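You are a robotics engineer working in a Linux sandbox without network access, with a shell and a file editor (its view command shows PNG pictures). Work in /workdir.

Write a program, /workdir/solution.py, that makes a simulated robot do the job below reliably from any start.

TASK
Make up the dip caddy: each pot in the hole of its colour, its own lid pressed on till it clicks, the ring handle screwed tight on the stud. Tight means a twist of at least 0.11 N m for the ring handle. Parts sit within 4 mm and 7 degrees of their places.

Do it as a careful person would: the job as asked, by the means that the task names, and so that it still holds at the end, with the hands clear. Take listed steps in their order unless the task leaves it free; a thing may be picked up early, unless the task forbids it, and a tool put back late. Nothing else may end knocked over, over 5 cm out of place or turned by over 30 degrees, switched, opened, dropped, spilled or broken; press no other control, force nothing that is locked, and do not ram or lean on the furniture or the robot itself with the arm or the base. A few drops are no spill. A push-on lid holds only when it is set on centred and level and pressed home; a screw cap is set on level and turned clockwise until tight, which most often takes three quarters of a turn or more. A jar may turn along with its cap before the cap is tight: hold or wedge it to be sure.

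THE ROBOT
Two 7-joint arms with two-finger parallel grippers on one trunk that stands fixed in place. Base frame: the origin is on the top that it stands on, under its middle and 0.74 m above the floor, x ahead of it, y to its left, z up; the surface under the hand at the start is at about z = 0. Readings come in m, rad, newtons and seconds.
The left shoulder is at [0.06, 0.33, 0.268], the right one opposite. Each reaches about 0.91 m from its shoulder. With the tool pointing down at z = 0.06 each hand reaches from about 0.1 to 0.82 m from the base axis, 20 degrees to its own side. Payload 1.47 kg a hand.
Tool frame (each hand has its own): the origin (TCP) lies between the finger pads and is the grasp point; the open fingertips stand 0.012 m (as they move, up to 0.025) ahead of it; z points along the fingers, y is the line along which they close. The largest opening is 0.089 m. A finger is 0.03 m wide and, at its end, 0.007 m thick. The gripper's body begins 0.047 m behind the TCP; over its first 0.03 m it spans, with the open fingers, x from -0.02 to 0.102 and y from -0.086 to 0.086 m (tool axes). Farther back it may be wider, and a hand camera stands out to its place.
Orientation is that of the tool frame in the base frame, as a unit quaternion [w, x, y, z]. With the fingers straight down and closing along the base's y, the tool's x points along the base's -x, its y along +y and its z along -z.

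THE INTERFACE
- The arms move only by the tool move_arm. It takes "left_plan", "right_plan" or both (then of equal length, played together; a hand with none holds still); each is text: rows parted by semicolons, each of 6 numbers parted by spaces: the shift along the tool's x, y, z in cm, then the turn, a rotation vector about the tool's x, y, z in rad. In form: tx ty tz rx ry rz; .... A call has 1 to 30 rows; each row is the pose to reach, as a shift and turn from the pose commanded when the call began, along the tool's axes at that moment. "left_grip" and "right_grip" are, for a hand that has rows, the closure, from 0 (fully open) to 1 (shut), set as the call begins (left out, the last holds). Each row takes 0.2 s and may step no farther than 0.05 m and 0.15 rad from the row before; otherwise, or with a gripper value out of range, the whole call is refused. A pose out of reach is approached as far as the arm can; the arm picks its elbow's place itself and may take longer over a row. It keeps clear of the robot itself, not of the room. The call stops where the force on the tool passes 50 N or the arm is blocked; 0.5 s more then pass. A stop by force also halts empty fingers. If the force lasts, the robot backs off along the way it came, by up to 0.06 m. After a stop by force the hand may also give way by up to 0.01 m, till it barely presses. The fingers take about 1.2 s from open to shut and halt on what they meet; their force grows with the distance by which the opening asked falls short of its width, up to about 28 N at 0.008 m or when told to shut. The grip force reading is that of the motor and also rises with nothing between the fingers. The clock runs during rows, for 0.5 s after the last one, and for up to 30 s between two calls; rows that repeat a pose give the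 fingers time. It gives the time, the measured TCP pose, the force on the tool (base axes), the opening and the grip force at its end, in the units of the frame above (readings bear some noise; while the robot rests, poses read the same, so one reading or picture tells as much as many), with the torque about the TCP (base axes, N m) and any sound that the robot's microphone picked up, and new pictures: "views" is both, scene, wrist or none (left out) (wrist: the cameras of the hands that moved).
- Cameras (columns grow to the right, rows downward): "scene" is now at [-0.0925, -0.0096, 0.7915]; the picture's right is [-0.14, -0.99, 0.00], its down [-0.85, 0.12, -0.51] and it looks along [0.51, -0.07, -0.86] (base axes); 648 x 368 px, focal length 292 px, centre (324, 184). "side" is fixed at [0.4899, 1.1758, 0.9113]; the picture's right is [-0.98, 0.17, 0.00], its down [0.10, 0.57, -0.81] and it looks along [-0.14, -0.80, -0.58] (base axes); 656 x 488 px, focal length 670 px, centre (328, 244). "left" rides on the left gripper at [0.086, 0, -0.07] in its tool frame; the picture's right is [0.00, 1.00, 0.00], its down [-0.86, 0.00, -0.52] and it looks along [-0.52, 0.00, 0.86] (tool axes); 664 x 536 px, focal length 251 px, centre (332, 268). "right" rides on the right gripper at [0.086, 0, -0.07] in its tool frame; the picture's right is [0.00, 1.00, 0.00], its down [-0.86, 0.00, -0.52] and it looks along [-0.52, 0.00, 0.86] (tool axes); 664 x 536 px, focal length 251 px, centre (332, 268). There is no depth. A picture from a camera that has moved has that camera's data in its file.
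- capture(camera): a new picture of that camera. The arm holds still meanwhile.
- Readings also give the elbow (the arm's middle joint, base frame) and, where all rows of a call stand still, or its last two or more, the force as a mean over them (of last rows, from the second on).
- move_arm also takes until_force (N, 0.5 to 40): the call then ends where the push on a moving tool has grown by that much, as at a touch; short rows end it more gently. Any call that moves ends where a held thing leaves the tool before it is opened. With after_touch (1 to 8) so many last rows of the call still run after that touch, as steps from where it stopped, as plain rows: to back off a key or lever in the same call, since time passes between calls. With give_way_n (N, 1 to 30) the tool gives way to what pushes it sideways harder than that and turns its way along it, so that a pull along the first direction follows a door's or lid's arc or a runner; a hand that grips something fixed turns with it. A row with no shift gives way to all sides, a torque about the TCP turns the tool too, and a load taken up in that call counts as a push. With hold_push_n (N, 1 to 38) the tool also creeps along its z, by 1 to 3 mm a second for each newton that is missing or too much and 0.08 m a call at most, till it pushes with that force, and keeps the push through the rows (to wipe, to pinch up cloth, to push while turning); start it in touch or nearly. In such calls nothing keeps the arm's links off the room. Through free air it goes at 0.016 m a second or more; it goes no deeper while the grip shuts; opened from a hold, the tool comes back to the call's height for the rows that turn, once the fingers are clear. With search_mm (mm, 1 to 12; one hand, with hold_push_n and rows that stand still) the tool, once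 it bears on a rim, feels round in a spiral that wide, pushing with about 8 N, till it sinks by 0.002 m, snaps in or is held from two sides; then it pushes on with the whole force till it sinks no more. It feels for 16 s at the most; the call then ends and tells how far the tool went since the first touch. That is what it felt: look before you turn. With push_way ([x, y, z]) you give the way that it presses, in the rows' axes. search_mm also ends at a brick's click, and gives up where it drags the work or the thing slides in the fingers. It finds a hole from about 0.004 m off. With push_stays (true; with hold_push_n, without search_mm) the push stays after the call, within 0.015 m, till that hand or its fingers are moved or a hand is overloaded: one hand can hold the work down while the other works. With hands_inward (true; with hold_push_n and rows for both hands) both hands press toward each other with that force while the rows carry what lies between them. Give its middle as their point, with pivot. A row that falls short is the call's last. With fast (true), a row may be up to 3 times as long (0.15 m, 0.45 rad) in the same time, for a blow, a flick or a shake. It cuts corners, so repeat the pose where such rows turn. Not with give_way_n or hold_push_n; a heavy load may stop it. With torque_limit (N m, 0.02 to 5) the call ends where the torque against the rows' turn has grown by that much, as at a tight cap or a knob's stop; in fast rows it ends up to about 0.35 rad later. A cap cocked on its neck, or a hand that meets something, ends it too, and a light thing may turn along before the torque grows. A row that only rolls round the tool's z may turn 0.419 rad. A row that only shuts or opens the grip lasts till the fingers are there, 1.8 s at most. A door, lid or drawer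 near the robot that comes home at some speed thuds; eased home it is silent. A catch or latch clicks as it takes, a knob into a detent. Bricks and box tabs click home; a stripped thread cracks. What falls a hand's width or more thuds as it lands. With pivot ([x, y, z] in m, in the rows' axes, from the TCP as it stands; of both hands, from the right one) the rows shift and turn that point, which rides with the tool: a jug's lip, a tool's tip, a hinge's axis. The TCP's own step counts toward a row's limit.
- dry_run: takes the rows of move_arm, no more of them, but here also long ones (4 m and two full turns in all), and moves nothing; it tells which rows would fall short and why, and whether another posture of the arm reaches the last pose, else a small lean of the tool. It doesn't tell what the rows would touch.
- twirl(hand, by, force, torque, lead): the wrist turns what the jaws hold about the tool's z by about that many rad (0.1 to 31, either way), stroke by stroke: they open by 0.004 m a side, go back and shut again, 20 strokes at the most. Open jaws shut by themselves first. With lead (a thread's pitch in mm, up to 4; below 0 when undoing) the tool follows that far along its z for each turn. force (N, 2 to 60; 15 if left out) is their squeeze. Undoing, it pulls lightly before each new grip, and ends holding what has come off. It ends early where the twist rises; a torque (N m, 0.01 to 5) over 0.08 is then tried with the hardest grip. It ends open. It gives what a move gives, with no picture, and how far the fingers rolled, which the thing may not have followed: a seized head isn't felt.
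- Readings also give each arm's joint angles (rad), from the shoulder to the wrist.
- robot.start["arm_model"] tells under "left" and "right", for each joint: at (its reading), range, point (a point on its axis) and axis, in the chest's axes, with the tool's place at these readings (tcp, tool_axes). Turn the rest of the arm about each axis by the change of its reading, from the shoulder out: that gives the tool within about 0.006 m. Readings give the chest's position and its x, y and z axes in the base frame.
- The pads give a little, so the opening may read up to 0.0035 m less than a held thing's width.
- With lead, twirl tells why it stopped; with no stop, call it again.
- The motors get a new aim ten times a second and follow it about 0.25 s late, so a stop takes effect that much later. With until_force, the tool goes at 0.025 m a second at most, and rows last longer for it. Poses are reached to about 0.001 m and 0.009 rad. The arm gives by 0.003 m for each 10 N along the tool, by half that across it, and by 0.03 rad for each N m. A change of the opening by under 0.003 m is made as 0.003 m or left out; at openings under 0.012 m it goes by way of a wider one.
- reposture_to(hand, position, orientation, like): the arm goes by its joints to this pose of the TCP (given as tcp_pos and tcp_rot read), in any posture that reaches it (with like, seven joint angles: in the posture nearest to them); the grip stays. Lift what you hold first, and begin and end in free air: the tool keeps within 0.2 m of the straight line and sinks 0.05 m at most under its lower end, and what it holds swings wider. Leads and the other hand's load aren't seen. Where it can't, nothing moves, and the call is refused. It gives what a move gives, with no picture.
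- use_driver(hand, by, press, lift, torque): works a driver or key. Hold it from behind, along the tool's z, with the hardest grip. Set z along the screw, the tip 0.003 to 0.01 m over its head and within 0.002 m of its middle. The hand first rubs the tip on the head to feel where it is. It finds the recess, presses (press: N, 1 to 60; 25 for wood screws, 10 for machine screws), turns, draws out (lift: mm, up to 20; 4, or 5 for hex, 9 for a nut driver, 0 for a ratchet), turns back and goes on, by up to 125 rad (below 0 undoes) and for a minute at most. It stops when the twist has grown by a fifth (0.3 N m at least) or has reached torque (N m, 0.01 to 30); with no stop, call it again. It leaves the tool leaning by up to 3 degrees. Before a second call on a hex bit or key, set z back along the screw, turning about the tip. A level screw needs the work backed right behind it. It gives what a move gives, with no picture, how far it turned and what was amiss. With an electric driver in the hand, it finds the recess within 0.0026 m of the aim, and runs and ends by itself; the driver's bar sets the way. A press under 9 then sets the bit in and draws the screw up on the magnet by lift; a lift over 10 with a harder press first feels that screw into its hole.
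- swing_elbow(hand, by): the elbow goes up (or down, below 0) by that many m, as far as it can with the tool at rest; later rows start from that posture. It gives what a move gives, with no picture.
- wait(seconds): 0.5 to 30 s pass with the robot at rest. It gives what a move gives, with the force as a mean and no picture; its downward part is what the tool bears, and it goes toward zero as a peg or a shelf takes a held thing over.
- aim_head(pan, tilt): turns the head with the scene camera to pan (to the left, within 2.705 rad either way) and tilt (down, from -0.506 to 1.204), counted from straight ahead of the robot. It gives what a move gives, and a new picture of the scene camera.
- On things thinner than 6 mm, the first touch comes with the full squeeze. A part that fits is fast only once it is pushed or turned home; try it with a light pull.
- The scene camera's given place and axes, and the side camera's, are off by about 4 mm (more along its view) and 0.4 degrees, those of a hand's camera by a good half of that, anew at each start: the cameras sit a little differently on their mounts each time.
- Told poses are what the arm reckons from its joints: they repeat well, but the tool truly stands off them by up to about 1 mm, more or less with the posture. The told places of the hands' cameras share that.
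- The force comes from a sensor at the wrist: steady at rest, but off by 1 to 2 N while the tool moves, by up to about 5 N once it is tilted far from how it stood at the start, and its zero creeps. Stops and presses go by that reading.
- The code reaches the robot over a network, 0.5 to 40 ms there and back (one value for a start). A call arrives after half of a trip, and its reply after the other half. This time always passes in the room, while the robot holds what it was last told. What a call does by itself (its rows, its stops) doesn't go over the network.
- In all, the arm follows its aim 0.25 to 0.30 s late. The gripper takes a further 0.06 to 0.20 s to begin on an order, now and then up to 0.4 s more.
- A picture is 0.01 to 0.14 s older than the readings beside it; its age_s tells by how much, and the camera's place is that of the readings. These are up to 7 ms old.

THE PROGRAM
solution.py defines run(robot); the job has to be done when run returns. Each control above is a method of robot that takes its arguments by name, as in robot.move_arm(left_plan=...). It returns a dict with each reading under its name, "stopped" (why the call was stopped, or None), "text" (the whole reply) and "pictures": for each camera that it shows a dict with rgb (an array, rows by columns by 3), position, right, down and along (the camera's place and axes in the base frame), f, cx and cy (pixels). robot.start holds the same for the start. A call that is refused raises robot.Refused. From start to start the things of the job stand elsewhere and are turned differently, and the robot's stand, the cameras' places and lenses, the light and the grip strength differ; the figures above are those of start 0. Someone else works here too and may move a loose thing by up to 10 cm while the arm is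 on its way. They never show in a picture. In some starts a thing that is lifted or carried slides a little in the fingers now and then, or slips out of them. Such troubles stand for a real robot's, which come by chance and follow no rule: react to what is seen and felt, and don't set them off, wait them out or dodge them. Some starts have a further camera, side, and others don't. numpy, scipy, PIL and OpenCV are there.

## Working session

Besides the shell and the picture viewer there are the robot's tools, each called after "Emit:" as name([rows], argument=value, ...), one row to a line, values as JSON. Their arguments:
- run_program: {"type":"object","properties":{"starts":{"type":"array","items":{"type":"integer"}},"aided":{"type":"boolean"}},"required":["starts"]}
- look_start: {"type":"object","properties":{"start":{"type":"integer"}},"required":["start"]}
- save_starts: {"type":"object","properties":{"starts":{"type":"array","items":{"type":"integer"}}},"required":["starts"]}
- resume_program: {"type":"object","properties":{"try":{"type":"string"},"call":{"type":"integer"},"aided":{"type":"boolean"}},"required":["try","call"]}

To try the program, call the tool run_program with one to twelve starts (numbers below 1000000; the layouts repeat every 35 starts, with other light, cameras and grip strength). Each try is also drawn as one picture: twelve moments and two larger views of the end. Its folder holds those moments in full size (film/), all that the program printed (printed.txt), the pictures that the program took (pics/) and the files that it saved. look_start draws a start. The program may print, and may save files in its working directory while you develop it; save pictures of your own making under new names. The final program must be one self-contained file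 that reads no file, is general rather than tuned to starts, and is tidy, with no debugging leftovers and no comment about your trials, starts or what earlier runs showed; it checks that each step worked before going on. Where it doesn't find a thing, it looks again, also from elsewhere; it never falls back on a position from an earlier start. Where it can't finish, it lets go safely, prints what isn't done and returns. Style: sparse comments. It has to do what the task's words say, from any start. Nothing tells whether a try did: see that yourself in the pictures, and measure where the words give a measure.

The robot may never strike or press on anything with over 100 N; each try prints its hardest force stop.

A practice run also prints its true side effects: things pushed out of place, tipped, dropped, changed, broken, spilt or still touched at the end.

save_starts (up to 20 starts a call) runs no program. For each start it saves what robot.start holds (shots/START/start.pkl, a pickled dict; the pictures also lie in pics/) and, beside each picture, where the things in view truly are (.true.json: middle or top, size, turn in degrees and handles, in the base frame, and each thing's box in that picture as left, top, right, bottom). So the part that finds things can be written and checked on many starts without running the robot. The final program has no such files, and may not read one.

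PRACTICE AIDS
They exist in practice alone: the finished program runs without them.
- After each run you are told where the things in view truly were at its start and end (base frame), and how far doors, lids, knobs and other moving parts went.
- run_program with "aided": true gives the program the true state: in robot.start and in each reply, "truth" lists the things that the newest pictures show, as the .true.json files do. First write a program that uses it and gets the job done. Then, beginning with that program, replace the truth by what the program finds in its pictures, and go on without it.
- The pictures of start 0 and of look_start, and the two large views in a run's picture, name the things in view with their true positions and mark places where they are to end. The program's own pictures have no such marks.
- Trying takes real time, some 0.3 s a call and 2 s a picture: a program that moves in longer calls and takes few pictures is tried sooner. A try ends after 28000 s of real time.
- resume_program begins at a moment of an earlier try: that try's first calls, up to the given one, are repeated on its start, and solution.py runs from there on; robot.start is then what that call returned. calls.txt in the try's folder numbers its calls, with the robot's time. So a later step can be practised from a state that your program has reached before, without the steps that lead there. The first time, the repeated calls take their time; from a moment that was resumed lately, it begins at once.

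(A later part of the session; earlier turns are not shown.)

```bash
cd /workdir && cat dev/src/d_job.py
```

```text
# Openings of the fingers, m: before the grip, on the thing, and as asked for in the grip.
OPENINGS = {"pot": (0.063, 0.048, 0.0445), "lid": (0.070, 0.055, 0.048),
            "shaft": (0.046, 0.008, 0.0), "ring": (0.04, 0.006, 0.0)}
# Ways to take a lying part so that it can be stood up, degrees: the heading less its yaw, and the pitch.
STANDING_UP = {"handle": [(180, 48), (180, 55)], "pot": [(180, 48), (180, 55), (0, -35), (0, -28)]}
# How much too high a part may come to rest and still be in its seat.
SEATED = {"pot": 0.005, "lid": 0.0028, "handle": 0.003}
PRESS_OPENING, PRESS_LIMIT = 0.016, 42.0
THREAD_PITCH, THREAD_ANGLE, TIGHT, RING_FREE = 0.00125, 6 * np.pi, 0.25, 0.066


@dataclass
class Grasp:
    arm: Arm
    state: np.ndarray
    put_pitch: float
    hold: str

    @property
    def opening(self):
        return OPENINGS[self.hold][0]


class Job:
    def __init__(self, robot):
        self.link = Link(robot)
        self.scene = Scene()
        self.arms = [Arm(name, self.link, self.scene) for name in SHOULDERS]
        self.eyes = Eyes(self.link, self.scene)
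        self.viewpoints = itertools.cycle([(0.27, 0.0, 0.0), (0.42, 0.4, 0.4), (0.34, -0.25, -0.4)])
        self.worker, self.screwed = None, 0.0

    # Looking

    def use(self, arm):
        self.worker = arm
        for other in self.arms:
            if other is not arm:
                other.park()

    def survey(self):
        """Pictures of the whole table from both hands and the head, each time from other places."""
        reach, turn, pan = next(self.viewpoints)
        pictures = []
        for arm in self.arms:
            self.use(arm)
            for bearing in (-0.9, 0.0, 0.9, 1.8):
                if arm.go(arm.from_polar([reach, arm.side * (bearing + turn), 0.36, 0, 0.2])):
                    pictures.append(self.eyes.look(arm))
            arm.park()
        return pictures + [self.eyes.look_down(pan)]

    def view_caddy(self, arm):
        """Close pictures of the caddy from three sides."""
        self.use(arm)
        pictures = []
        for twist, height in ((-1.6, 0.15), (0.0, 0.11), (1.6, 0.17), (-0.8, 0.22), (0.8, 0.22)):
            heading = arm.bearing(self.scene.caddy) + arm.side * twist
            polar = arm.to_polar(np.r_[self.scene.caddy[:2] - 0.04 * unit(heading)[:2], height, heading, 0])
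            polar[0] = np.clip(polar[0], 0.26, 0.62)
            goal = arm.from_polar(polar)
            if len(pictures) < 3 and arm.clearance(goal) > 0.015 and arm.go(goal):
                pictures.append(self.eyes.look(arm))
        return pictures

    def get_bearings(self):
        """Finds the caddy, sets the cameras right by it, and then finds the parts."""
        for arm in self.arms:
            arm.slide(raised(arm.state, max(0.33 - arm.position[2], 0)))
        pictures = self.survey()
        self.eyes.locate_caddy(pictures)
        self.eyes.locate_leaflet(pictures)
        for arm in self.arms[::-1]:
            pictures = self.view_caddy(arm) + pictures
            self.eyes.calibrate(arm.name, pictures)
        with contextlib.suppress(Trouble):
            self.eyes.calibrate("scene", pictures)
        self.eyes.locate_leaflet(pictures)
        self.eyes.read_collars(pictures)
        self.eyes.take_stock(pictures)

    def watch_caddy(self, arm):
        """A close picture over the caddy. If the caddy seems gone, the arm makes way for the head to seek it."""
        picture, here = self.eyes.look(arm), arm.state
        if self.eyes.check_caddy(picture):
            return picture
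        arm.park()
        if self.eyes.follow_caddy(self.eyes.look_down(0.0)) or not arm.go(here):
            raise Moved("the caddy is not where it was")
        return self.eyes.look(arm)

    def search(self, part, anew=False):
        if part.foot is None or anew:
            pictures = self.survey()
            self.eyes.follow_caddy(pictures[-1])
            self.eyes.take_stock(pictures)
        if part.foot is None:
            raise Trouble(f"{part} is nowhere to be seen")

    # Choosing how to take and put things

    def grasps(self, part, stand_up=False):
        if part.lying:
            ways = np.radians(STANDING_UP[part.kind]) if stand_up else itertools.product((0, np.pi), PITCHES)
            return [self.lying_grasp(arm, part, heading, pitch, stand_up * np.cos(spin) * (np.pi / 2 - part.rise))
                    for spin, pitch in ways for arm in self.arms
                    for heading in arm.headings(part.foot + part.height / 2 * part.axis, 360, part.yaw + spin)]
        if part.kind == "handle":
            return [Grasp(arm, np.r_[part.foot + HANDLE_H * UP, heading, 0], 0.0, "ring")
                    for arm in self.arms for heading in arm.headings(part.foot, 180, part.yaw)]
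        point = part.foot + UP * (0.022 if part.kind == "pot" else 0.0015)
        return [Grasp(arm, pinch_state(point, OPENINGS[part.kind][1], heading, pitch), pitch, part.kind)
                for arm in self.arms for heading in arm.headings(point) for pitch in PITCHES]

    @staticmethod
    def lying_grasp(arm, part, heading, pitch, swing):
        if part.kind == "pot":
            on_pad = np.array([0, 0, tip_ahead(2 * POT_R) - 0.011])
            return Grasp(arm, state_for(part.foot + DIP_H * part.axis, on_pad, heading, pitch), pitch + swing, "pot")
        point = part.foot + 0.049 * part.axis - 0.0075 * UP
        return Grasp(arm, pinch_state(point, OPENINGS["shaft"][1], heading, pitch), pitch + swing, "shaft")

    @staticmethod
    def rated(arm, state, margin, **hand):
        """The cost of a state: awkward for the arm, leaning or close to other things."""
        strain = arm.strain(state) + arm.strain(raised(state, HOVER))
        if np.isinf(strain):
            return np.inf
        room = arm.clearance([state, raised(state, HOVER / 2), raised(state, HOVER)], **hand)
        return strain / 2 + 60 * max(0.012 - room, 0) if room >= margin else np.inf

    def puts(self, arm, part, targets, in_tool, pitch, spin, width):
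        """States that set a held part on one of the targets (foot, yaw or None), each with its cost."""
        options = []
        for rank, (target, yaw) in enumerate(targets):
            step = 20 if yaw is None else 360 if part.lying else 180
            for heading in arm.headings(target, step, (yaw or 0) + spin):
                state = state_for(target, in_tool, heading, pitch)
                cost = self.rated(arm, state, 0.001, width=width, skip=(part, self.scene.pots.get(part.colour)),
                                  load=np.zeros((0, 4)))
                if np.isfinite(cost):
                    options.append((cost + 0.1 * rank, state, target))
        return sorted(options, key=lambda option: option[0])

    def free_spots(self, near, goal, room, skip=()):
        """Bare places on the table, handy for the arm that works best at goal and close to near."""
        worker = min(self.arms, key=lambda arm: arm.strain(np.r_[goal[:2], 0.1, arm.bearing(goal), 0]))
        grid = np.mgrid[0.12:0.6:0.02, -0.5:0.51:0.02].reshape(2, -1).T + (0, self.scene.caddy[1])
        spots = np.c_[grid, np.zeros(len(grid))]
        gap = np.minimum(self.scene.gap(spots - UP, skip), self.scene.furniture_gap(spots) - 0.02)
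        reaches = np.array([np.hypot(*(grid - shoulder[:2]).T) for shoulder in (*SHOULDERS.values(), np.zeros(2))])
        reach = np.hypot(*(grid - worker.shoulder[:2]).T)
        cost = (np.hypot(*(grid - near[:2]).T) + np.hypot(*(grid - goal[:2]).T)
                + 10 * (np.maximum(room - gap, 0) + np.maximum(0.27 - reaches.min(0), 0) + np.maximum(reach - 0.52, 0)))
        chosen = []
        for index in np.argsort(cost):
            if gap[index] > room - 0.025 and 0.22 < reach[index] < 0.64 and len(chosen) < 8 \
                    and all(np.linalg.norm(spots[index] - other) > 0.08 for other in chosen):
                chosen.append(spots[index])
        return chosen

    # Taking and putting

    def pick(self, part, targets, stand_up=False):
        """Takes a part in a way that lets it be put on one of the targets; gives the arm, or None."""
        options, put_costs = [], {}
        for grasp in self.grasps(part, stand_up):
            arm, width = grasp.arm, grasp.opening
            cost = self.rated(arm, grasp.state, 0.003, width=width, skip=(part,))
            cost += 2.5 * max(abs(grasp.state[4]), abs(grasp.put_pitch))
            spin = np.pi * (part.lying and np.cos(grasp.state[3] - part.yaw) < 0)
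            key = arm, grasp.state[4], spin
            if np.isfinite(cost) and key not in put_costs:
                in_tool = (part.foot - grasp.state[:3]) @ frame(grasp.state)
                put_costs[key] = self.puts(arm, part, targets, in_tool, grasp.put_pitch, spin, width)
            if np.isfinite(cost) and put_costs[key]:
                options.append((cost + put_costs[key][0][0] + 0.15 * arm.parked, grasp, put_costs[key]))
        options.sort(key=lambda option: option[0])
        for arm in dict.fromkeys(grasp.arm for _, grasp, _ in options):
            self.use(arm)
            for count in (8, 60):
                for _, grasp, puts in [option for option in options if option[1].arm is arm][:count]:
                    if self.approach(part, grasp, puts):
                        self.grab(part, grasp)
                        return arm
                arm.reset()
        return None

    def approach(self, part, grasp, puts):
        """Goes over a grasp, provided that the part can be carried from there to one of the puts."""
        arm, opening = grasp.arm, grasp.opening
        puts = [put for _, put, _ in puts if tuple(np.round(put, 3)) not in arm.hopeless]
        hover, spheres = raised(grasp.state, HOVER), part.spheres()
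        down = between(hover, grasp.state, 0.01)
        path = arm.plan(hover, then=[down], width=opening) if puts else None
        if path is None:
            return False
        load = np.c_[(spheres[:, :3] - grasp.state[:3]) @ frame(grasp.state), spheres[:, 3]]
        if all(arm.plan(self.over(put), then=[between(self.over(put), put, 0.01)], start=hover,
                        after=[path, down, hover[None]], width=opening, skip=(part,), load=load) is None
               for put in puts[:10:2]):
            return False
        if abs(arm.width - opening) > 0.003:
            arm.grip(opening)
        return arm.go(hover, path=path)

    def grab(self, part, grasp):
        """Looks at the part from above the grasp, goes down, shuts the fingers and lifts it."""
        arm, (_, size, squeeze) = grasp.arm, OPENINGS[grasp.hold]
        before, yaw = part.foot, part.yaw
        if not self.eyes.find(part, self.eyes.look(arm)):
            arm.failures.append(grasp.state)
            raise Moved(f"{part} is not below the hand")
        spin = wrap(part.yaw - yaw)
        if np.linalg.norm(part.foot - before) > 0.01 or abs(spin) > 0.3:
            raise Moved(f"{part} is not where it was")
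        state = np.r_[part.foot[:2] + turned(grasp.state[:2] - before[:2], spin),
                      grasp.state[2] + part.foot[2] - before[2], grasp.state[3] + spin, grasp.state[4]]
        fits = arm.clearance(state, skip=(part,)) > 0.0015 and not (arm.lower(state, 4.0) and arm.misses(state, 0.002))
        if not fits or abs(arm.grip(squeeze) - size) > 0.0025:
            arm.failures.append(state)
            arm.grip(grasp.opening)
            raise Moved(f"the fingers did not {'shut on' if fits else 'get round'} {part}")
        arm.take(part, grasp.put_pitch)
        arm.slide(raised(state, HOVER))

    @staticmethod
    def over(put):
        return raised(put, 0.05)

    def carry(self, arm, targets):
        """Brings the load over one of the targets, and tells which."""
        part = arm.load
        puts = self.puts(arm, part, targets, arm.load_foot, arm.load_pitch, arm.load_spin, arm.width + 0.014)
        puts.sort(key=lambda put: put[0] + 0.1 * abs(arm.to_polar(put[1])[3] - arm.to_polar(arm.state)[3]))
        for _, put, target in puts[:40]:
            if arm.go(self.over(put), then=[between(self.over(put), put, 0.01)]):
                return target
        raise Trouble(f"no way to carry {part} to its place")

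    def settle(self, arm, target, through=None):
        """Sets the load into its seat at target(); where it lands too high, tries again a little to the side."""
        self.carry(arm, [(target(), through and through())])
        self.watch_caddy(arm)
        part, state = arm.load, state_for(target(), arm.load_foot, arm.state[3], arm.load_pitch)
        if part.kind == "handle":
            state = self.pass_lids(arm, state)
        for hop in (*np.zeros((2, 3)), *0.0028 * unit(state[3] + np.radians([0, 180, 60, 240, 120, 300]))):
            touched = arm.lower(shifted(state, hop - 0.006 * UP), 3.0, gently=0.027)
            self.trace(f"{part.kind} down", arm, arm.position[2] - state[2])
            if not touched:
                break
            if arm.position[2] < state[2] + SEATED[part.kind]:
                return
            arm.slide(raised(arm.state, 0.004))
            if part.kind == "pot":
                self.eyes.look(arm)
                if not arm.load_seen:
                    break
                state = state_for(target(), arm.load_foot, *state[3:])
        arm.slide(self.over(state))
        raise Trouble(f"{part} does not go into its place")

    def pass_lids(self, arm, seat):
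        """Brings the knob over the stud from beside it, as it barely fits between the lids, and gives its seat anew.

        The knob does not show on the dark caddy, so it touches down first to feel how the ring sits in the fingers.
        """
        entries = [shifted(seat, side * 0.04 * unit(seat[3]) + (CADDY_TOP - KNOB_RESTING) * UP) for side in (1, -1)]
        entry = min(entries, key=lambda entry: bool(arm.rehearse(between(arm.state, entry, 0.01))))
        if not arm.lower(raised(entry, -0.008), 3.0, gently=0.024) or arm.position[2] > entry[2] + 0.008:
            arm.slide(self.over(entry))
            raise Moved(f"{arm.load} has slid in the fingers")
        slid = arm.position[2] - entry[2]
        self.trace("handle felt", arm, slid)
        arm.load_foot -= slid * UP @ arm.axes
        over = raised(seat, slid + STUD_TOP - KNOB_RESTING + 0.0045)
        arm.follow(np.vstack([between(arm.state, np.r_[entry[:2], over[2:]], 0.02),
                              between(np.r_[entry[:2], over[2:]], over, 0.0025)]))
        return raised(seat, slid)

    @staticmethod
    def let_go(arm, opening, rise=HOVER):
        part = arm.load
        part.foot = arm.position + arm.axes @ arm.load_foot
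        arm.forget_load()
        arm.grip(opening)
        arm.slide(raised(arm.state, rise))

    def set_on_table(self, arm, targets):
        """Sets the load down on one of the targets, or on a second one if it does not meet the table at the first."""
        part = arm.load
        for last in (False, True):
            spot = self.carry(arm, targets)
            self.eyes.look(arm)
            heading = arm.state[3]
            state = state_for(spot, arm.load_foot, heading, arm.load_pitch)
            if (arm.lower(raised(state, -0.012), 2.5) and arm.position[2] < state[2] + 0.014) or last:
                break
            arm.slide(self.over(state))
            targets = [target for target in targets if np.linalg.norm(target[0] - spot) > 0.05]
        if part.kind == "handle" and not part.lying:
            part.yaw = heading + np.pi / 2
            self.let_go(arm, 0.075, 0.11)
        else:
            part.yaw = heading - arm.load_spin
            self.let_go(arm, max(arm.width + 0.014, 0.03))
        part.foot[2] = spot[2]

    def fetch(self, part, target, through=None):
        """Takes a part for a place on the caddy, by way of the table where no arm can do it at once."""
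        if part.failures > 1:
            part.missed_at.append(part.foot)
            self.search(part, anew=True)
        for _ in range(8):
            try:
                self.withdraw()
                self.search(part)
                if part.lying:
                    self.stand_up(part)
                    continue
                # What comes off the caddy may be askew, and is levelled on the table first.
                arm = not self.scene.on_caddy(part.foot) and self.pick(part, [(target(), through and through())])
                if arm:
                    return arm
                spots = [(spot, None) for spot in self.free_spots(part.foot, target(), 0.075)]
                arm = self.pick(part, spots)
                if arm is None:
                    raise Trouble(f"no hand can take {part}")
                self.set_on_table(arm, spots)
            except (Moved, Blocked) as trouble:
                self.note(trouble)
        raise Trouble(f"{part} could not be taken")

    def stand_up(self, part):
        """Stands a lying part on its foot, after laying it somewhere better if need be."""
        targets = [(spot, None) for spot in self.free_spots(part.foot, self.scene.caddy, 0.08, (part,))]
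        arm = self.pick(part, targets, stand_up=True)
        if arm:
            part.lying = False
            return self.set_on_table(arm, targets)
        options, spots = [], self.free_spots(part.foot, self.scene.caddy, 0.09, (part,))
        for spot, yaw in itertools.product(spots, np.radians(range(0, 360, 30))):
            laid = replace(part, foot=spot - part.height / 2 * unit(yaw) + part.foot[2] * UP, yaw=yaw)
            cost = min(self.rated(grasp.arm, grasp.state, 0.012, width=grasp.opening, skip=(part,))
                       for grasp in self.grasps(laid, stand_up=True))
            if np.isfinite(cost):
                options.append((cost + np.linalg.norm(spot - part.foot), laid.foot, yaw))
        targets = [option[1:] for option in sorted(options, key=lambda option: option[0])[:12]]
        arm = self.pick(part, targets)
        if arm is None:
            raise Trouble(f"no hand can take {part}")
        self.set_on_table(arm, targets)

    # The three kinds of step

    def seat_pot(self, pot):
        def target():
            # The middle pots go a little outward, to leave the knob room between their lids.
            local = self.scene.holes[pot.colour]
            return to_world(self.scene.caddy, local * (1.025 if local[1] == 0 else 1), HOLE_FLOOR)

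        self.search(pot)
        if self.scene.in_place(pot):
            pot.done = True
            return
        arm = self.fetch(pot, target)
        self.settle(arm, target)
        self.let_go(arm, 0.06, 0.05)
        pot.foot[2] = HOLE_FLOOR
        pot.done = self.eyes.find(pot, self.watch_caddy(arm)) and self.scene.in_place(pot)
        if not pot.done:
            raise Trouble(f"{pot} does not sit in its hole")

    def close_pot(self, lid):
        pot = self.scene.pots[lid.colour]

        def target():
            return np.r_[pot.foot[:2], LID_RESTING]

        heard = len(self.link.sounds)
        arm = self.fetch(lid, target)
        self.settle(arm, target)
        self.let_go(arm, 0.068, 0.04)
        lid.foot[2] = LID_RESTING
        self.press(lid, heard)

    def press(self, lid, heard):
        top = lid.foot + LID_H * UP
        options = []
        for arm in self.arms:
            for heading, pitch in itertools.product(arm.headings(top, through=arm.state[3]), PITCHES[:5]):
                state = pinch_state(top, PRESS_OPENING, heading, pitch)
                cost = self.rated(arm, state, 0.003, width=PRESS_OPENING, skip=(lid, self.scene.pots[lid.colour]))
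                options.append((cost + 3 * abs(pitch) + 0.5 * arm.parked + 0.3 * min(abs(heading - arm.state[3]), 1),
                                arm, state))
        for cost, arm, state in sorted(options, key=lambda option: option[0])[:40]:
            self.use(arm)
            above = raised(state, 0.035)
            if np.isfinite(cost) and arm.go(above, then=[between(above, raised(state, -0.004), 0.01)]):
                break
        else:
            raise Trouble(f"no hand can press {lid}")
        if not (self.eyes.find(lid, self.watch_caddy(arm)) and self.scene.in_place(lid)):
            raise Trouble(f"{lid} is not on its pot")
        arm.grip(PRESS_OPENING)
        state = pinch_state(np.r_[lid.foot[:2], LID_RESTING + LID_H], PRESS_OPENING, *state[3:])
        rest = arm.read("force")
        arm.lower(raised(state, -0.006), 4.0)
        self.trace("press touch", arm, arm.position[2] - state[2])
        if arm.position[2] > state[2] + SEATED["lid"]:
            raise Trouble(f"{lid} lies askew on its pot")
        pushed = np.zeros(3)
        for _ in range(16):
            force = arm.read("force") - rest
            if self.snapped(heard) or force[2] > PRESS_LIMIT - 3:
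                break
            step = np.r_[0.00015 * force[:2], -min(0.0025, (PRESS_LIMIT - force[2]) * 0.0004)]
            pushed += step
            if arm.nudge(step):
                pushed[:] = 0
                break
        self.trace("pressed", arm, arm.position[2] - state[2])
        lid.done = self.snapped(heard)
        lid.foot[2] = LID_HOME if lid.done else LID_RESTING
        arm.nudge(0.001 * UP - pushed)
        arm.slide(raised(state, 0.035))
        if not lid.done:
            raise Trouble(f"{lid} did not click")

    def snapped(self, since):
        return any("snap" in sound or "click" in sound for sound in self.link.sounds[since:])

    def mount_handle(self, handle):
        def target():
            return np.r_[self.scene.caddy[:2], KNOB_RESTING]

        def lengthwise():
            return self.scene.caddy[2] + np.pi / 2

        if self.scene.in_place(handle):
            arm = self.worker
            if not any(arm.go(raised(grasp.state, HOVER)) for grasp in self.grasps(handle) if grasp.arm is arm):
                raise Trouble(f"no way back to {handle}")
        else:
            arm = self.fetch(handle, target, lengthwise)
            self.eyes.look(arm)
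            self.settle(arm, target, lengthwise)
            arm.forget_load()
            handle.foot, handle.yaw, self.screwed = target(), arm.state[3], 0.0
        try:
            self.screw(arm, handle)
        finally:
            arm.grip(RING_FREE)
            arm.slide(raised(arm.state, 0.05))

    def screw(self, arm, handle):
        if not any(self.half_turn(arm, handle, 1) for _ in range(9)):
            self.screwed = min(self.screwed, THREAD_ANGLE)
            raise Trouble(f"{handle} turns without getting tight")
        if self.screwed < THREAD_ANGLE / 2:
            for _ in range(int(self.screwed / np.pi) + 2):
                self.half_turn(arm, handle, -1)
            self.screwed = 0.0
            raise Trouble(f"{handle} jammed on the thread and was undone")
        for _ in range(40):
            arm.twist(0.012, rest=1)
            handle.yaw = arm.state[3]
            self.trace("tighten", arm, arm.read("moment")[2])
            if arm.read("moment")[2] > TIGHT:
                handle.done = True
                return
        raise Trouble(f"{handle} does not get tight")

    def half_turn(self, arm, handle, way):
        """Takes the ring anew, centred over the stud, and turns it clockwise (way 1) or back; tells if it resisted."""
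        top = handle.foot + UP * (HANDLE_H - THREAD_PITCH * np.clip(self.screwed, 0, THREAD_ANGLE) / (2 * np.pi))
        end = arm.bearing(top) - way * np.pi / 2
        start = end + way * ((way * (handle.yaw - end) - 0.4) % np.pi + 0.4)
        arm.grip(RING_FREE)
        arm.slide(np.r_[top, arm.state[3], 0])
        arm.twist(arm.state[3] - start, step=0.35)
        arm.slide(np.r_[top, start, 0])
        if abs(arm.grip(0) - OPENINGS["ring"][1]) > 0.0025:
            handle.foot = None if self.screwed < 1 else handle.foot
            raise Moved(f"the fingers did not shut on {handle}")
        stopped = arm.twist(start - end, hold_push_n=4, torque_limit=0.12 if way > 0 else 2 * TIGHT)
        handle.yaw = arm.state[3]
        self.screwed += start - handle.yaw
        self.trace(f"stroke {self.screwed:.2f} {stopped}", arm, arm.position[2] - top[2])
        if stopped and "torque" not in stopped:
            raise Blocked(f"the {arm.name} hand could not turn: {stopped}")
        return bool(stopped)

    # The whole job

    def note(self, trouble):
        print(f"{self.link.readings['clock']:.0f} s: {trouble}")

    def trace(self, *what):
        pass

    def withdraw(self, afresh=False):
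        """Sets down what a hand still holds and lifts the hands clear."""
        for arm in sorted(self.arms, key=lambda arm: arm.parked):
            if arm.load is not None:
                self.set_on_table(arm, [(spot, None) for spot in self.free_spots(arm.position, self.scene.caddy, 0.06)])
            if arm.position[2] < 0.085:
                with contextlib.suppress(Blocked):
                    arm.slide(raised(arm.state, 0.1 - arm.position[2]))
            if afresh or arm.read("joint angles")[5] < 0:
                arm.reset()

    def attempt(self, step, *parts):
        """Tries a step twice at most, and tells whether it worked."""
        for again in (False, True):
            try:
                self.withdraw(afresh=again)
                step(*parts)
                return True
            except (Trouble, ValueError, cv2.error) as trouble:
                self.note(trouble)
                for part in parts:
                    part.failures += 1
        return False

    def work_through(self, step, parts):
        for part in parts * 3:
            if not part.done:
                self.attempt(step, part)

    def run(self):
        scene = self.scene
        if self.attempt(self.get_bearings) or self.attempt(self.get_bearings):
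            self.work_through(self.seat_pot, list(scene.pots.values()))
            self.work_through(self.close_pot, [scene.lids[pot.colour] for pot in scene.pots.values() if pot.done])
            self.work_through(self.mount_handle, [scene.handle])
        for arm in self.arms:
            self.attempt(arm.park)
        left = [str(part) for part in scene.parts if not part.done]
        print("Not done: " + ", ".join(left) if left else "The caddy is made up.")


def run(robot):
    Job(robot).run()
```

View /workdir/dev/m.jpg

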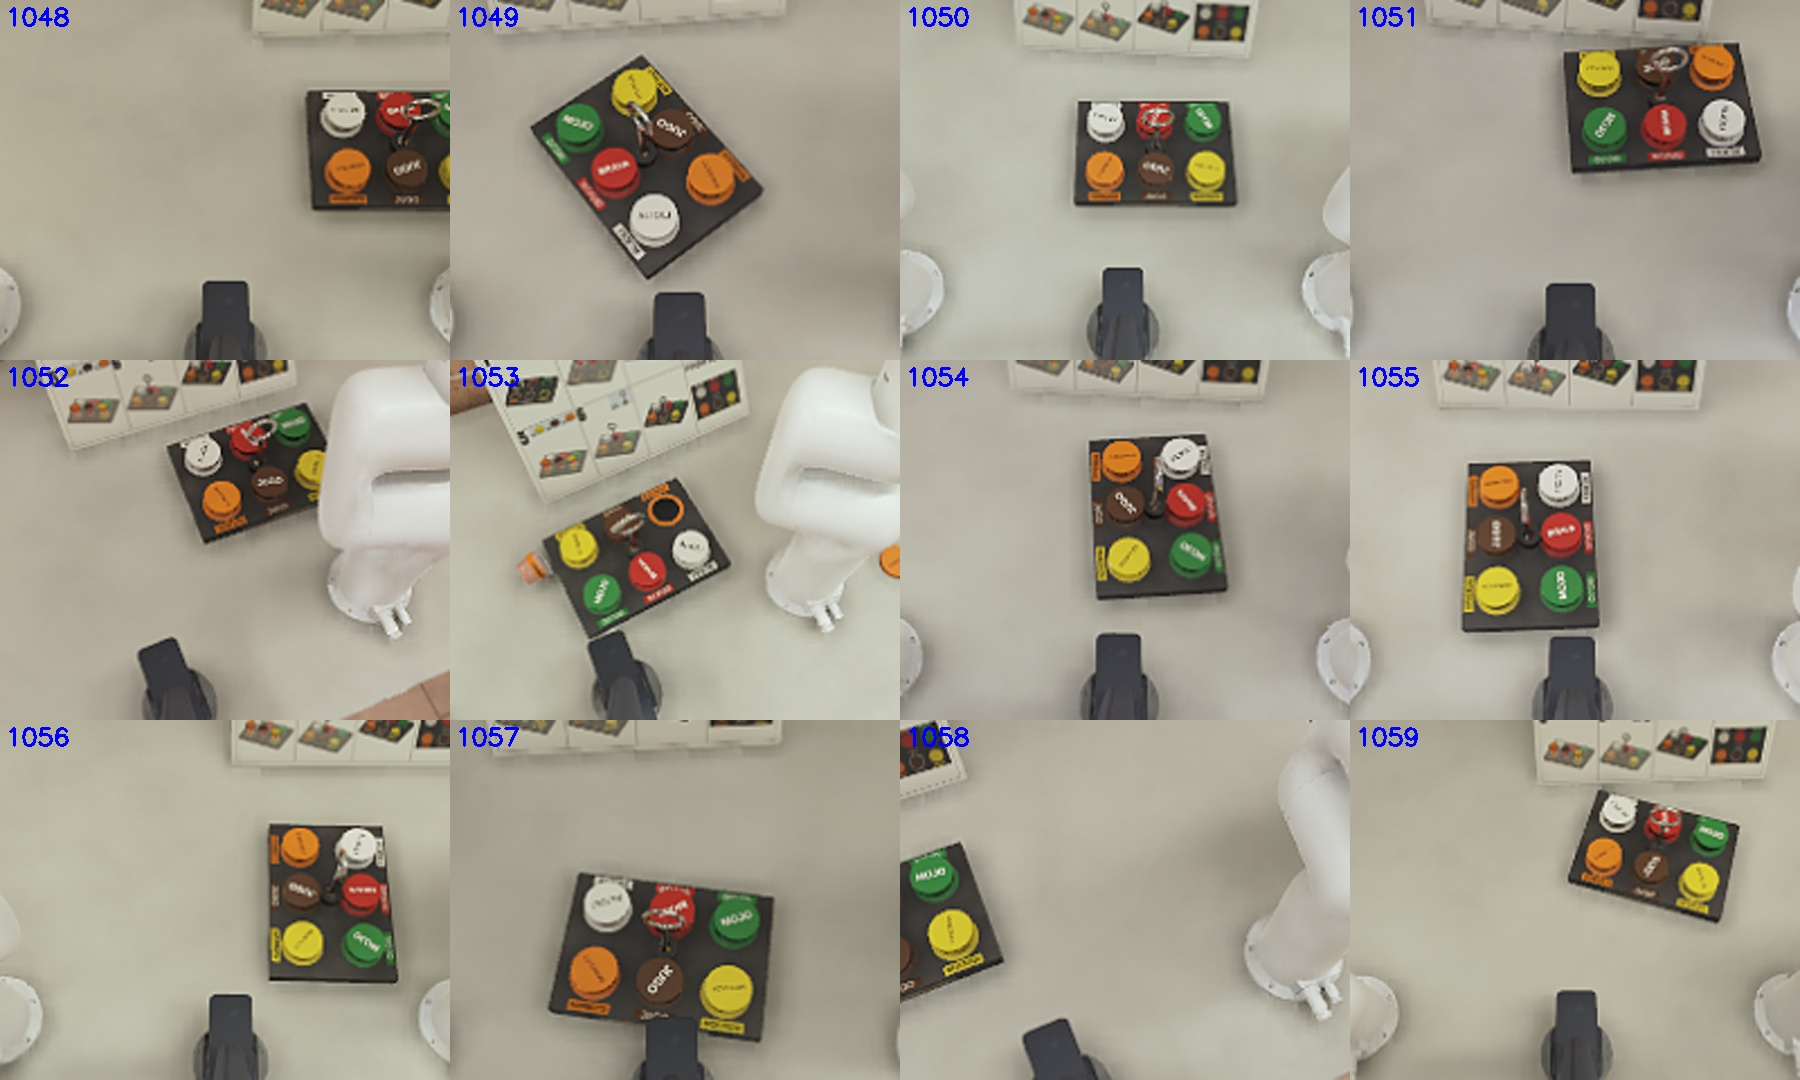

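```bash
cd /workdir && cat dev/src/c_motion.py; sed -n 1,203p dev/src/a_scene.py
```

```text
# A state of a hand is (x, y, z, heading, pitch): the fingers close along a level line, the camera
# stands out towards the heading, and a positive pitch tips the fingers towards the heading.
PITCHES = np.radians([0, -12, 12, -24, 24, 36, 48])
HOVER = 0.06
WRIST, WRIST_OFFSET = 0.247, 0.076
PARKED_JOINTS = [-1.4, 0.14, 0.0, 1.74, 0.0, 1.26, 0.0]


def frame(state):
    """The tool's axes as columns, for one state or for rows of them."""
    heading, pitch = np.asarray(state)[..., 3], np.asarray(state)[..., 4, None]
    ahead = unit(heading)
    return np.stack([ahead * np.cos(pitch) + UP * np.sin(pitch), unit(heading - np.pi / 2),
                     ahead * np.sin(pitch) - UP * np.cos(pitch)], -1)


def state_for(point, in_tool, heading, pitch):
    """The state that brings a point of the tool frame to a point of the base frame."""
    state = np.array([0, 0, 0, heading, pitch], float)
    state[:3] = point - frame(state) @ in_tool
    return state


def shifted(state, shift):
    return state + np.r_[shift, 0, 0]


def raised(state, height):
    return shifted(state, UP * height)


def tip_ahead(width):
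    return np.interp(width, [0.01, 0.03, 0.05, 0.06, 0.075, 0.089], [0.025, 0.0245, 0.0225, 0.0207, 0.017, 0.012])


def pinch_state(point, width, heading, pitch):
    """Fingers shut to width on an upright thing, with their lowest edge as high as point."""
    slope = abs(np.sin(pitch))
    inset = min(0.015, 0.0015 / max(slope, 1e-6))
    on_tip = np.array([-np.sign(pitch) * (0.015 - inset), 0, tip_ahead(width)])
    return state_for(point + UP * inset * slope, on_tip, heading, pitch)


def hand_spheres(width):
    """The fingers, and the rest of the hand, as rows of x, y, z, radius in the tool frame."""
    tip, half = tip_ahead(width), width / 2
    fingers = [(x, side * (half + thick), tip - back, 0) for x in np.linspace(-0.015, 0.015, 5) for side in (-1, 1)
               for back, thick in ((0, 0), (0, 0.007), (0.014, 0.013), (0.038, 0.028))]
    body = [(x, y, z, 0) for x in (-0.02, 0.02) for y in (half + 0.042) * np.linspace(-1, 1, 7)
            for z in (-0.047, -0.077)]
    body += [(x, y, z, 0) for x in (0.05, 0.076, 0.102) for y in (-0.025, 0, 0.025) for z in (-0.047, -0.075, -0.1)]
    body += [(-0.057, y, z, 0) for y in (-0.022, 0, 0.022) for z in (-0.079, -0.118)]
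    body += [(0, y, -0.11, 0.04) for y in (-0.025, 0.025)] + [(0, 0, z, 0.05) for z in (-0.16, -0.21, -0.26)]
    return np.array(fingers), np.array(body)


def between(start, end, step, turn=0.12):
    """States from just after start to end along a straight line."""
    count = max(np.linalg.norm(end[:3] - start[:3]) / step, np.linalg.norm(end[3:] - start[3:]) / turn, 1)
    return np.linspace(start, end, int(np.ceil(count)) + 1)[1:]


def thinned(start, path, step, turn):
    """As few states of a dense path as keep the steps within the limits and the corners in place."""
    path = np.vstack([start, path])
    kept, last = [], 0
    for i in range(1, len(path) - 1):
        way = path[i + 1] - path[last]
        share = (i - last) / (i + 1 - last)
        bend = np.linalg.norm(np.cross(path[i, :3] - path[last, :3], way[:3])) / (np.linalg.norm(way[:3]) + 1e-9)
        if np.linalg.norm(way[:3]) > step or np.linalg.norm(way[3:]) > turn or bend * share > 0.003:
            kept.append(i)
            last = i
    return path[kept + [len(path) - 1]]


class Link:
    """The robot with its newest readings and the sounds heard."""

    def __init__(self, robot):
        self.robot = robot
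        self.readings = dict(robot.start)
        self.sounds = []

    def call(self, control, **arguments):
        try:
            reply = getattr(self.robot, control)(**arguments)
        except self.robot.Refused as refusal:
            raise Trouble(f"{control} was refused: {refusal}") from refusal
        self.readings.update(reply)
        if reply.get("heard"):
            self.sounds.append(str(reply["heard"]))
        return reply


class Arm:
    def __init__(self, name, link, scene):
        self.name, self.link, self.scene = name, link, scene
        self.side = 1 if name == "left" else -1
        self.shoulder = SHOULDERS[name]
        self.load = self.load_foot = None
        self.load_seen = False
        self.load_pitch = self.load_spin = self.width_asked = 0.0
        self.load_spheres = np.zeros((0, 4))
        self.parked = False
        self.hopeless = set()
        self.failures = []
        self.heading = self.bearing(self.position) + self.side * self.read("joint angles")[6]

    def read(self, what):
        return np.array(self.link.readings[f"{self.name}_{what}"], float)

    @property
    def position(self):
        return self.read("tcp_pos")

    @property
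    def axes(self):
        return Rotation.from_quat(np.roll(self.read("tcp_rot"), -1)).as_matrix()

    @property
    def width(self):
        return float(self.read("width"))

    @property
    def state(self):
        axes = self.axes
        heading = self.heading + wrap(np.arctan2(axes[0, 1], -axes[1, 1]) - self.heading)
        return np.r_[self.position, heading, np.arctan2(axes[:, 2] @ unit(heading), -axes[2, 2])]

    def bearing(self, point):
        return np.arctan2(point[1] - self.shoulder[1], point[0] - self.shoulder[0])

    def to_polar(self, state):
        bearing = self.bearing(state)
        return np.array([np.hypot(*(state[:2] - self.shoulder[:2])), bearing, state[2], state[3] - bearing, state[4]])

    def from_polar(self, polar):
        reach, bearing, z, twist, pitch = np.asarray(polar).T
        return np.stack([self.shoulder[0] + reach * np.cos(bearing), self.shoulder[1] + reach * np.sin(bearing),
                         z, bearing + twist, pitch], -1)

    def headings(self, point, step=15, through=0.0):
        """Headings that the wrist's range allows over a point."""
        bearing = self.bearing(point)
        twists = wrap(through - bearing) + np.radians(np.arange(-360, 361, step))
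        return bearing + twists[np.abs(twists) <= np.radians(200)]

    def strain(self, state):
        """How awkward a state is for the arm; infinite where it is out of reach."""
        wrist = state[:3] - WRIST * frame(state)[:, 2]
        near, far = np.hypot(*(wrist - self.shoulder)[:2]), np.linalg.norm(wrist - self.shoulder)
        other = np.hypot(*(wrist - self.shoulder * (1, -1, 1))[:2])
        if near < 0.188 or far > 0.715 or other < 0.14:
            return np.inf
        twist = abs(state[3] - self.bearing(state))
        failures = sum(np.hypot(*(state - failed)[:2]) < 0.025 and abs(state[3] - failed[3]) < 0.6
                       for failed in self.failures)
        return (0.15 * twist + 1.2 * max(twist - 2.0, 0) + failures
                + 8 * (max(0.24 - near, 0) + max(far - 0.58, 0) + max(0.24 - other, 0)))

    def clearance(self, path, width=None, skip=(), load=None):
        """The least distance between the arm and the room along a path."""
        path = np.atleast_2d(path)
        fingers, body = hand_spheres(self.width if width is None else width)
        spheres = np.vstack([body, fingers, self.load_spheres if load is None else load])
        axes = frame(path)
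        points = path[:, None, :3] + np.einsum("nij,kj->nki", axes, spheres[:, :3])
        wrist = path[:, :3] - WRIST * axes[:, :, 2]
        inward = self.shoulder + 0.15 * UP - wrist
        inward /= np.linalg.norm(inward, axis=1, keepdims=True)
        forearm = wrist[:, None] + inward[:, None] * np.array([WRIST_OFFSET, 0.15, 0.23])[:, None]
        folded = self.read("joint angles")[5] < 0
        return min((self.scene.gap(points, skip) - spheres[:, 3]).min(),
                   (points[:, :len(body), 2] - body[:, 3]).min() - 0.005,
                   self.scene.furniture_gap(wrist).min() - 0.05 - folded * WRIST_OFFSET,
                   self.scene.furniture_gap(forearm).min() - 0.06, forearm[..., 2].min() - 0.07)

    def routes(self, start, goal, width=None, skip=(), load=None):
        """Paths that swing round the arm's column and keep clear of the room, the short ones first."""
        margin = min(0.01, *(self.clearance(end, width, skip, load) - 0.002 for end in (start, goal)))
        a, b = self.to_polar(start), self.to_polar(goal)
        paths = []
        for level, hub in itertools.product((0, 0.12, 0.17, 0.24, 0.31), (None, 0.3, 0.4, 0.22)):
            if 0 < level <= min(a[2], b[2]):
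                continue
            high = [np.r_[end[:2], max(end[2], level), end[3:]] for end in (a, b)]
            inner = [np.r_[hub, end[1:]] for end in high if hub]
            corners = [a, high[0], *inner, high[1], b]
            legs = [np.linspace(p, q, 2 + int(np.linalg.norm((q - p) * (1, 0.6, 1, 0.25, 0.25)) / 0.006))[1:]
                    for p, q in zip(corners, corners[1:]) if np.any(p != q)]
            paths.append(self.from_polar(np.vstack(legs or [b[None]])))
        for path in sorted(paths, key=len):
            if self.clearance(path[::-3], width, skip, load) >= margin:
                yield path

    def rows(self, path, lead_in=False):
        """The plan for a path; a lead-in parts the first step where the tool has been pushed askew."""
        axes, rows = self.axes, [np.zeros(6)]
        for state in path:
            turn = Rotation.from_matrix(axes.T @ frame(state)).as_rotvec()
            other = turn * (1 - 2 * np.pi / max(np.linalg.norm(turn), 1e-9))
            turn = min(turn, other, key=lambda option: np.linalg.norm(option - rows[-1][3:]))
            rows.append(np.r_[100 * (state[:3] - self.position) @ axes, turn])
        parts = 1 + lead_in * int(max(np.linalg.norm(rows[1][:3]) / 4.9, np.linalg.norm(rows[1][3:]) / 0.145))
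        rows = [*np.linspace(rows[0], rows[1], parts + 1)[1:], *rows[2:]]
        return {f"{self.name}_plan": "; ".join(" ".join(f"{value:.4f}" for value in row) for row in rows)}

    def rehearse(self, *paths):
        """What a dry run has against these paths, played one after the other; empty if nothing."""
        rows = thinned(self.state, np.vstack(paths), 0.15, 0.6)
        if len(rows) > 30:
            rows = rows[np.linspace(0, len(rows) - 1, 30).round().astype(int)]
        try:
            text = self.link.robot.dry_run(**self.rows(rows))["text"]
        except self.link.robot.Refused as refusal:
            return str(refusal)
        return text if "fall short" in text else ""

    def plan(self, goal, then=(), start=None, after=(), tries=4, **hand):
        """A path to goal from which the paths of then can be played, or None."""
        end = tuple(np.round(then[-1][-1] if then else goal, 3))
        if end in self.hopeless:
            return None
        for path in itertools.islice(self.routes(self.state if start is None else start, goal, **hand), tries):
            objection = self.rehearse(*after, path, *then)
            if not objection:
                return path
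            if "no clear posture" in objection:
                self.hopeless.add(end)
                break
        return None

    def nearest(self, path):
        turn = np.abs(wrap(path[:, 3:] - self.state[3:])).sum(1)
        return np.argmin(np.linalg.norm(path[:, :3] - self.position, axis=1) + 0.05 * turn)

    def follow(self, path, **options):
        """Plays a path and tells why it stopped early, if it did."""
        self.parked = False
        for first in range(0, len(path), 27):
            rows = path[first:first + 27]
            reply = self.link.call("move_arm", **self.rows(rows, lead_in=True), **options)
            self.heading = rows[self.nearest(rows), 3]
            self.feel_load()
            if reply["stopped"]:
                return reply["stopped"]
        return None

    def feel_load(self):
        if self.load and self.width < self.width_asked + 0.001:
            part = self.load
            part.upset = True
            self.forget_load()
            raise Moved(f"{part} slipped out of the fingers")

    def misses(self, state, shift=0.004, turn=0.05):
        error = self.state - state
        return np.linalg.norm(error[:3]) > shift or np.abs(error[3:]).max() > turn

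    def travel(self, path, retrace=True):
        """Plays a path to its end, or else goes back the way it came."""
        step, start = 0.028 if self.load else 0.042, self.state
        stopped = self.follow(thinned(start, path, step, 0.125))
        if not stopped and self.misses(path[-1]) and not self.misses(path[-1], 0.015, 0.1):
            stopped = self.follow(path[-1:])
        if stopped or self.misses(path[-1]):
            self.failures.append(path[-1])
            if retrace:
                back = np.vstack([start, path])[self.nearest(path)::-1]
                back = np.vstack([between(self.state, back[0], 0.006, 0.03), back])
                self.follow(thinned(self.state, back, step, 0.125))
            raise Blocked(f"the {self.name} hand did not get there: {stopped or 'it fell short'}")

    def slide(self, goal):
        self.travel(between(self.state, goal, 0.006, 0.03), retrace=False)

    def go(self, goal, path=None, **planning):
        """Travels to goal if there is a way; tells whether it got there."""
        path = self.plan(goal, **planning) if path is None else path
        try:
            if path is not None:
                self.travel(path)
        except Blocked:
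            return False
        return path is not None

    def lower(self, goal, force, gently=0.012):
        """Goes over goal and down to it, gently for the last stretch; tells whether it touched on the way."""
        over = np.r_[goal[:2], self.position[2], goal[3:]]
        slow = raised(goal, min(gently, over[2] - goal[2]))
        path = np.vstack([between(self.state, over, 0.005), between(over, slow, 0.005), between(slow, goal, 0.0015)])
        stopped = self.follow(path, until_force=force)
        touched = "as much as was asked" in (stopped or "")
        if not touched and (stopped or self.misses(goal)):
            self.failures.append(goal)
            raise Blocked(f"the {self.name} hand did not get down: {stopped or 'it fell short'}")
        return touched

    def nudge(self, shift):
        """A small step from the commanded pose, which keeps up a push."""
        row = " ".join(f"{value:.4f}" for value in 100 * shift @ self.axes) + " 0 0 0"
        return self.link.call("move_arm", **{f"{self.name}_plan": row})["stopped"]

    def twist(self, angle, step=0.15, rest=0, **options):
        """Rolls the tool clockwise about its own axis, from the commanded pose."""
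        turns = list(np.linspace(0, angle, int(abs(angle) / step) + 2)[1:]) + [angle] * rest
        start = self.state[3]
        plan = "; ".join(f"0 0 0 0 0 {turn:.4f}" for turn in turns)
        stopped = self.link.call("move_arm", **{f"{self.name}_plan": plan}, **options)["stopped"]
        self.heading = start - angle / 2
        return stopped

    def grip(self, width):
        self.width_asked, closure = width, float(np.clip(1 - width / 0.089, 0, 1))
        self.link.call("move_arm", **{f"{self.name}_plan": "0 0 0 0 0 0", f"{self.name}_grip": closure})
        return self.width

    def take(self, part, pitch):
        """Notes that the fingers hold a part, which is upright when the tool has this pitch."""
        spheres = part.spheres()
        self.load, self.load_pitch = part, pitch
        self.load_spin = self.state[3] - part.yaw
        self.load_foot = (part.foot - self.position) @ self.axes
        self.load_spheres = np.c_[(spheres[:, :3] - self.position) @ self.axes, spheres[:, 3]]
        part.foot = None

    def forget_load(self):
        self.load, self.load_spheres = None, np.zeros((0, 4))

    def park(self):
        """Swings the arm out to its own side, where it leaves the table to the other arm and the head."""
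        if self.parked:
            return
        places = [self.from_polar([reach, self.side * 1.4, 0.27, 0, 0]) for reach in (0.52, 0.42, 0.32)]
        if not any(self.go(place) for place in places) and not self.go(places[0], tries=20):
            if self.load or self.position[2] < 0.13:
                raise Trouble(f"the {self.name} arm finds no way out to its side")
            self.unwind(places[0])
        self.parked = True

    def unwind(self, goal):
        self.link.call("reposture_to", hand=self.name, position=goal[:3].tolist(), like=PARKED_JOINTS,
                       orientation=np.roll(Rotation.from_matrix(frame(goal)).as_quat(), 1).tolist())
        self.heading = goal[3]
        self.hopeless.clear()

    def reset(self):
        """Parks the arm in its usual posture, as rows may have wound it up or folded its wrist over."""
        with contextlib.suppress(Trouble):
            self.park()
            if np.abs(self.read("joint angles") - PARKED_JOINTS).max() > 0.9:
                self.unwind(self.state)
"""Make up the dip caddy: pots into their holes, lids pressed on, the ring handle screwed tight."""
import contextlib
import copy
import itertools
from dataclasses import dataclass, field, replace

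import cv2
import numpy as np
from scipy import ndimage
from scipy.optimize import linear_sum_assignment
from scipy.spatial.transform import Rotation

COLOURS = ("white", "red", "green", "orange", "brown", "yellow")

# Sizes of the parts, m.
POT_R, POT_H, POT_TAPER, DIP_R, DIP_H = 0.0245, 0.040, np.radians(7.3), 0.0227, 0.0378
POT_EDGES = [(0.0195, -0.0005), (0.0219, 0.0205), (0.0231, 0.0311)]  # radius, height: the base and the label's edges
FALLEN_MIDDLE = 0.0218
LID_R, LID_H, LID_EDGE = 0.0277, 0.010, 0.0083
CADDY_HALF, CADDY_TOP, HOLE_FLOOR = np.array([0.092, 0.128]), 0.0243, 0.006
HOLES = np.array([(x, y) for x in (0.044, -0.044) for y in (0.08, 0.0, -0.08)])
HOLE_R, COLLAR_R = 0.0234, 0.0306
LID_RESTING, LID_HOME = 0.041, 0.039
STUD_R, STUD_TOP, KNOB_RESTING = 0.0045, 0.037, 0.029
KNOB_R, KNOB_H, SHAFT_R = 0.0158, 0.0163, 0.003
RING_R, WIRE_R, RING_AT, HANDLE_H, HANDLE_DROOP = 0.0215, 0.0027, 0.101, 0.126, np.radians(7)
LEAFLET_HALF, LEAFLET_H, LEAFLET_LEAN = np.array([0.097, 0.21]), 0.265, np.radians(63)

SHOULDERS = {"left": np.array([0.06, 0.33, 0.268]), "right": np.array([0.06, -0.33, 0.268])}
UP = np.array([0.0, 0.0, 1.0])


class Trouble(Exception):
    """A step did not work."""


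class Blocked(Trouble):
    """An arm did not get where it was sent."""


class Moved(Trouble):
    """A part is not where it was seen."""


def unit(angle):
    return np.stack([np.cos(angle), np.sin(angle), np.zeros_like(angle)], -1)


def wrap(angle):
    return (angle + np.pi) % (2 * np.pi) - np.pi


def turned(xy, angle):
    c, s = np.cos(angle), np.sin(angle)
    return np.asarray(xy) @ np.array([[c, s], [-s, c]])


def to_world(pose, xy, z):
    """Points given in the frame of a thing at pose (x, y, yaw)."""
    flat = turned(xy, pose[2]) + pose[:2]
    return np.concatenate([flat, np.broadcast_to(z, flat.shape[:-1])[..., None]], -1)


def to_local(pose, points):
    return turned(np.asarray(points)[..., :2] - pose[:2], -pose[2])


def cylinder_gap(points, centre, radius, top):
    aside = np.hypot(points[..., 0] - centre[0], points[..., 1] - centre[1]) - radius
    return np.maximum(aside, points[..., 2] - top)


def box_gap(points, pose, half, top):
    aside = np.abs(to_local(pose, points)) - half
    flat = np.linalg.norm(np.maximum(aside, 0), axis=-1) + np.minimum(aside.max(-1), 0)
    return np.maximum(flat, points[..., 2] - top)


def rod_gap(points, start, end, radius):
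    way = np.subtract(end, start)
    share = np.clip((points - start) @ way / (way @ way), 0, 1)
    return np.linalg.norm(points - start - share[..., None] * way, axis=-1) - radius


@dataclass(eq=False)
class Part:
    """A pot, a lid or the handle. Its foot is the middle of its underside; if upset, it may be found lying."""
    kind: str
    colour: str = "ring"
    foot: np.ndarray = None
    yaw: float = 0.0
    lying: bool = False
    upset: bool = False
    done: bool = False
    failures: int = 0
    missed_at: list = field(default_factory=list)

    def __str__(self):
        return f"the {self.colour} {self.kind}"

    @property
    def radius(self):
        return {"pot": POT_R, "lid": LID_R, "handle": KNOB_R}[self.kind]

    @property
    def height(self):
        return {"pot": POT_H, "lid": LID_H, "handle": HANDLE_H}[self.kind]

    @property
    def rise(self):
        """The angle of the axis above the level."""
        return np.pi / 2 if not self.lying else POT_TAPER if self.kind == "pot" else -HANDLE_DROOP

    @property
    def axis(self):
        return unit(self.yaw) * np.cos(self.rise) + UP * np.sin(self.rise)

    @property
    def section(self):
        """Two directions across the axis; the first is level."""
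        level = unit(self.yaw + np.pi / 2)
        return np.array([level, np.cross(self.axis, level)])

    def spheres(self):
        """The room that the part needs while carried, as rows of x, y, z, radius; it may slide down in the fingers."""
        if self.kind == "handle":
            along = np.array([0.01, 0.04, 0.06, RING_AT])
            return np.c_[self.foot + along[:, None] * self.axis, [0.017, 0.005, 0.005, 0.025]]
        rim = self.solid()[:16] - 0.008 * self.axis
        return np.c_[rim, np.zeros(len(rim))]

    def solid(self):
        """The corners of a prism round the part."""
        rim = unit(np.linspace(0, 2 * np.pi, 16, endpoint=False))[:, :2] @ self.section
        top = max(self.radius, RING_R + WIRE_R) * rim + self.height * self.axis
        return self.foot + np.vstack([self.radius * rim, top])

    def gap(self, points):
        if self.lying:
            end = RING_AT if self.kind == "handle" else POT_H
            points = np.maximum(points, (-9, -9, self.foot[2]))
            return rod_gap(points, self.foot + 0.01 * self.axis, self.foot + end * self.axis, 0.025)
        radius = max(self.radius, 0.025 if self.kind == "handle" else 0)
        return cylinder_gap(points, self.foot, radius, self.foot[2] + self.height)


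class Scene:
    """Where the things are, as far as they have been seen."""

    def __init__(self):
        self.pots = {colour: Part("pot", colour) for colour in COLOURS}
        self.lids = {colour: Part("lid", colour) for colour in COLOURS}
        self.handle = Part("handle", lying=True, upset=True)
        self.parts = [*self.pots.values(), *self.lids.values(), self.handle]
        self.caddy = None
        self.holes = {}
        self.leaflet = None

    def set_caddy(self, pose):
        for part in self.parts:
            if part.foot is not None and self.on_caddy(part.foot):
                part.foot = to_world(pose, to_local(self.caddy, part.foot), part.foot[2])
        self.caddy = pose

    def hole(self, colour):
        return to_world(self.caddy, self.holes[colour], HOLE_FLOOR)

    def on_caddy(self, points):
        return (np.abs(to_local(self.caddy, points)) < CADDY_HALF).all(-1)

    def in_place(self, part):
        """Whether a pot stands in its hole, a lid lies over it, or the handle is on the stud."""
        place = self.caddy if part.kind == "handle" else self.hole(part.colour)
        return part.foot is not None and np.linalg.norm((part.foot - place)[:2]) < 0.0055

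    def furniture_gap(self, points):
        """Distance to the leaflet and to the wall behind it, less a margin."""
        if self.leaflet is None:
            return np.maximum(0.36 - points[..., 0], points[..., 2] - LEAFLET_H)
        ahead = to_local(self.leaflet, points)[..., 0] + LEAFLET_HALF[0]
        face = points[..., 2] * np.cos(LEAFLET_LEAN) - ahead * np.sin(LEAFLET_LEAN)
        leaflet = np.maximum(box_gap(points, self.leaflet, LEAFLET_HALF, LEAFLET_H), face) - 0.008
        return np.minimum(leaflet, self.leaflet[0] + LEAFLET_HALF[0] + 0.01 - points[..., 0])

    @staticmethod
    def robot_gap(points):
        """Distance to the arms' columns and the head's mast."""
        gaps = [cylinder_gap(points, (0.005, 0), 0.052, 0.08),
                box_gap(points, np.array([-0.015, 0, 0]), (0.09, 0.025), 0.11),
                rod_gap(points, (0, 0, 0.1), (-0.12, 0, 0.75), 0.022)]
        for shoulder in SHOULDERS.values():
            gaps += [cylinder_gap(points, shoulder, 0.063, 0.012), cylinder_gap(points, shoulder, 0.047, 0.32),
                     box_gap(points, np.array([shoulder[0] - 0.06, shoulder[1], 0]), (0.035, 0.028), 0.06)]
        return np.min(gaps, 0)

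    def gap(self, points, skip=()):
        """Distance from each point to the nearest thing other than the table."""
        gaps = [self.furniture_gap(points), self.robot_gap(points)]
        if self.caddy is not None:
            gaps += [box_gap(points, self.caddy, CADDY_HALF, CADDY_TOP),
                     cylinder_gap(points, self.caddy, STUD_R, STUD_TOP)]
        gaps += [part.gap(points) for part in self.parts if part.foot is not None and part not in skip]
        return np.min(gaps, 0)
```

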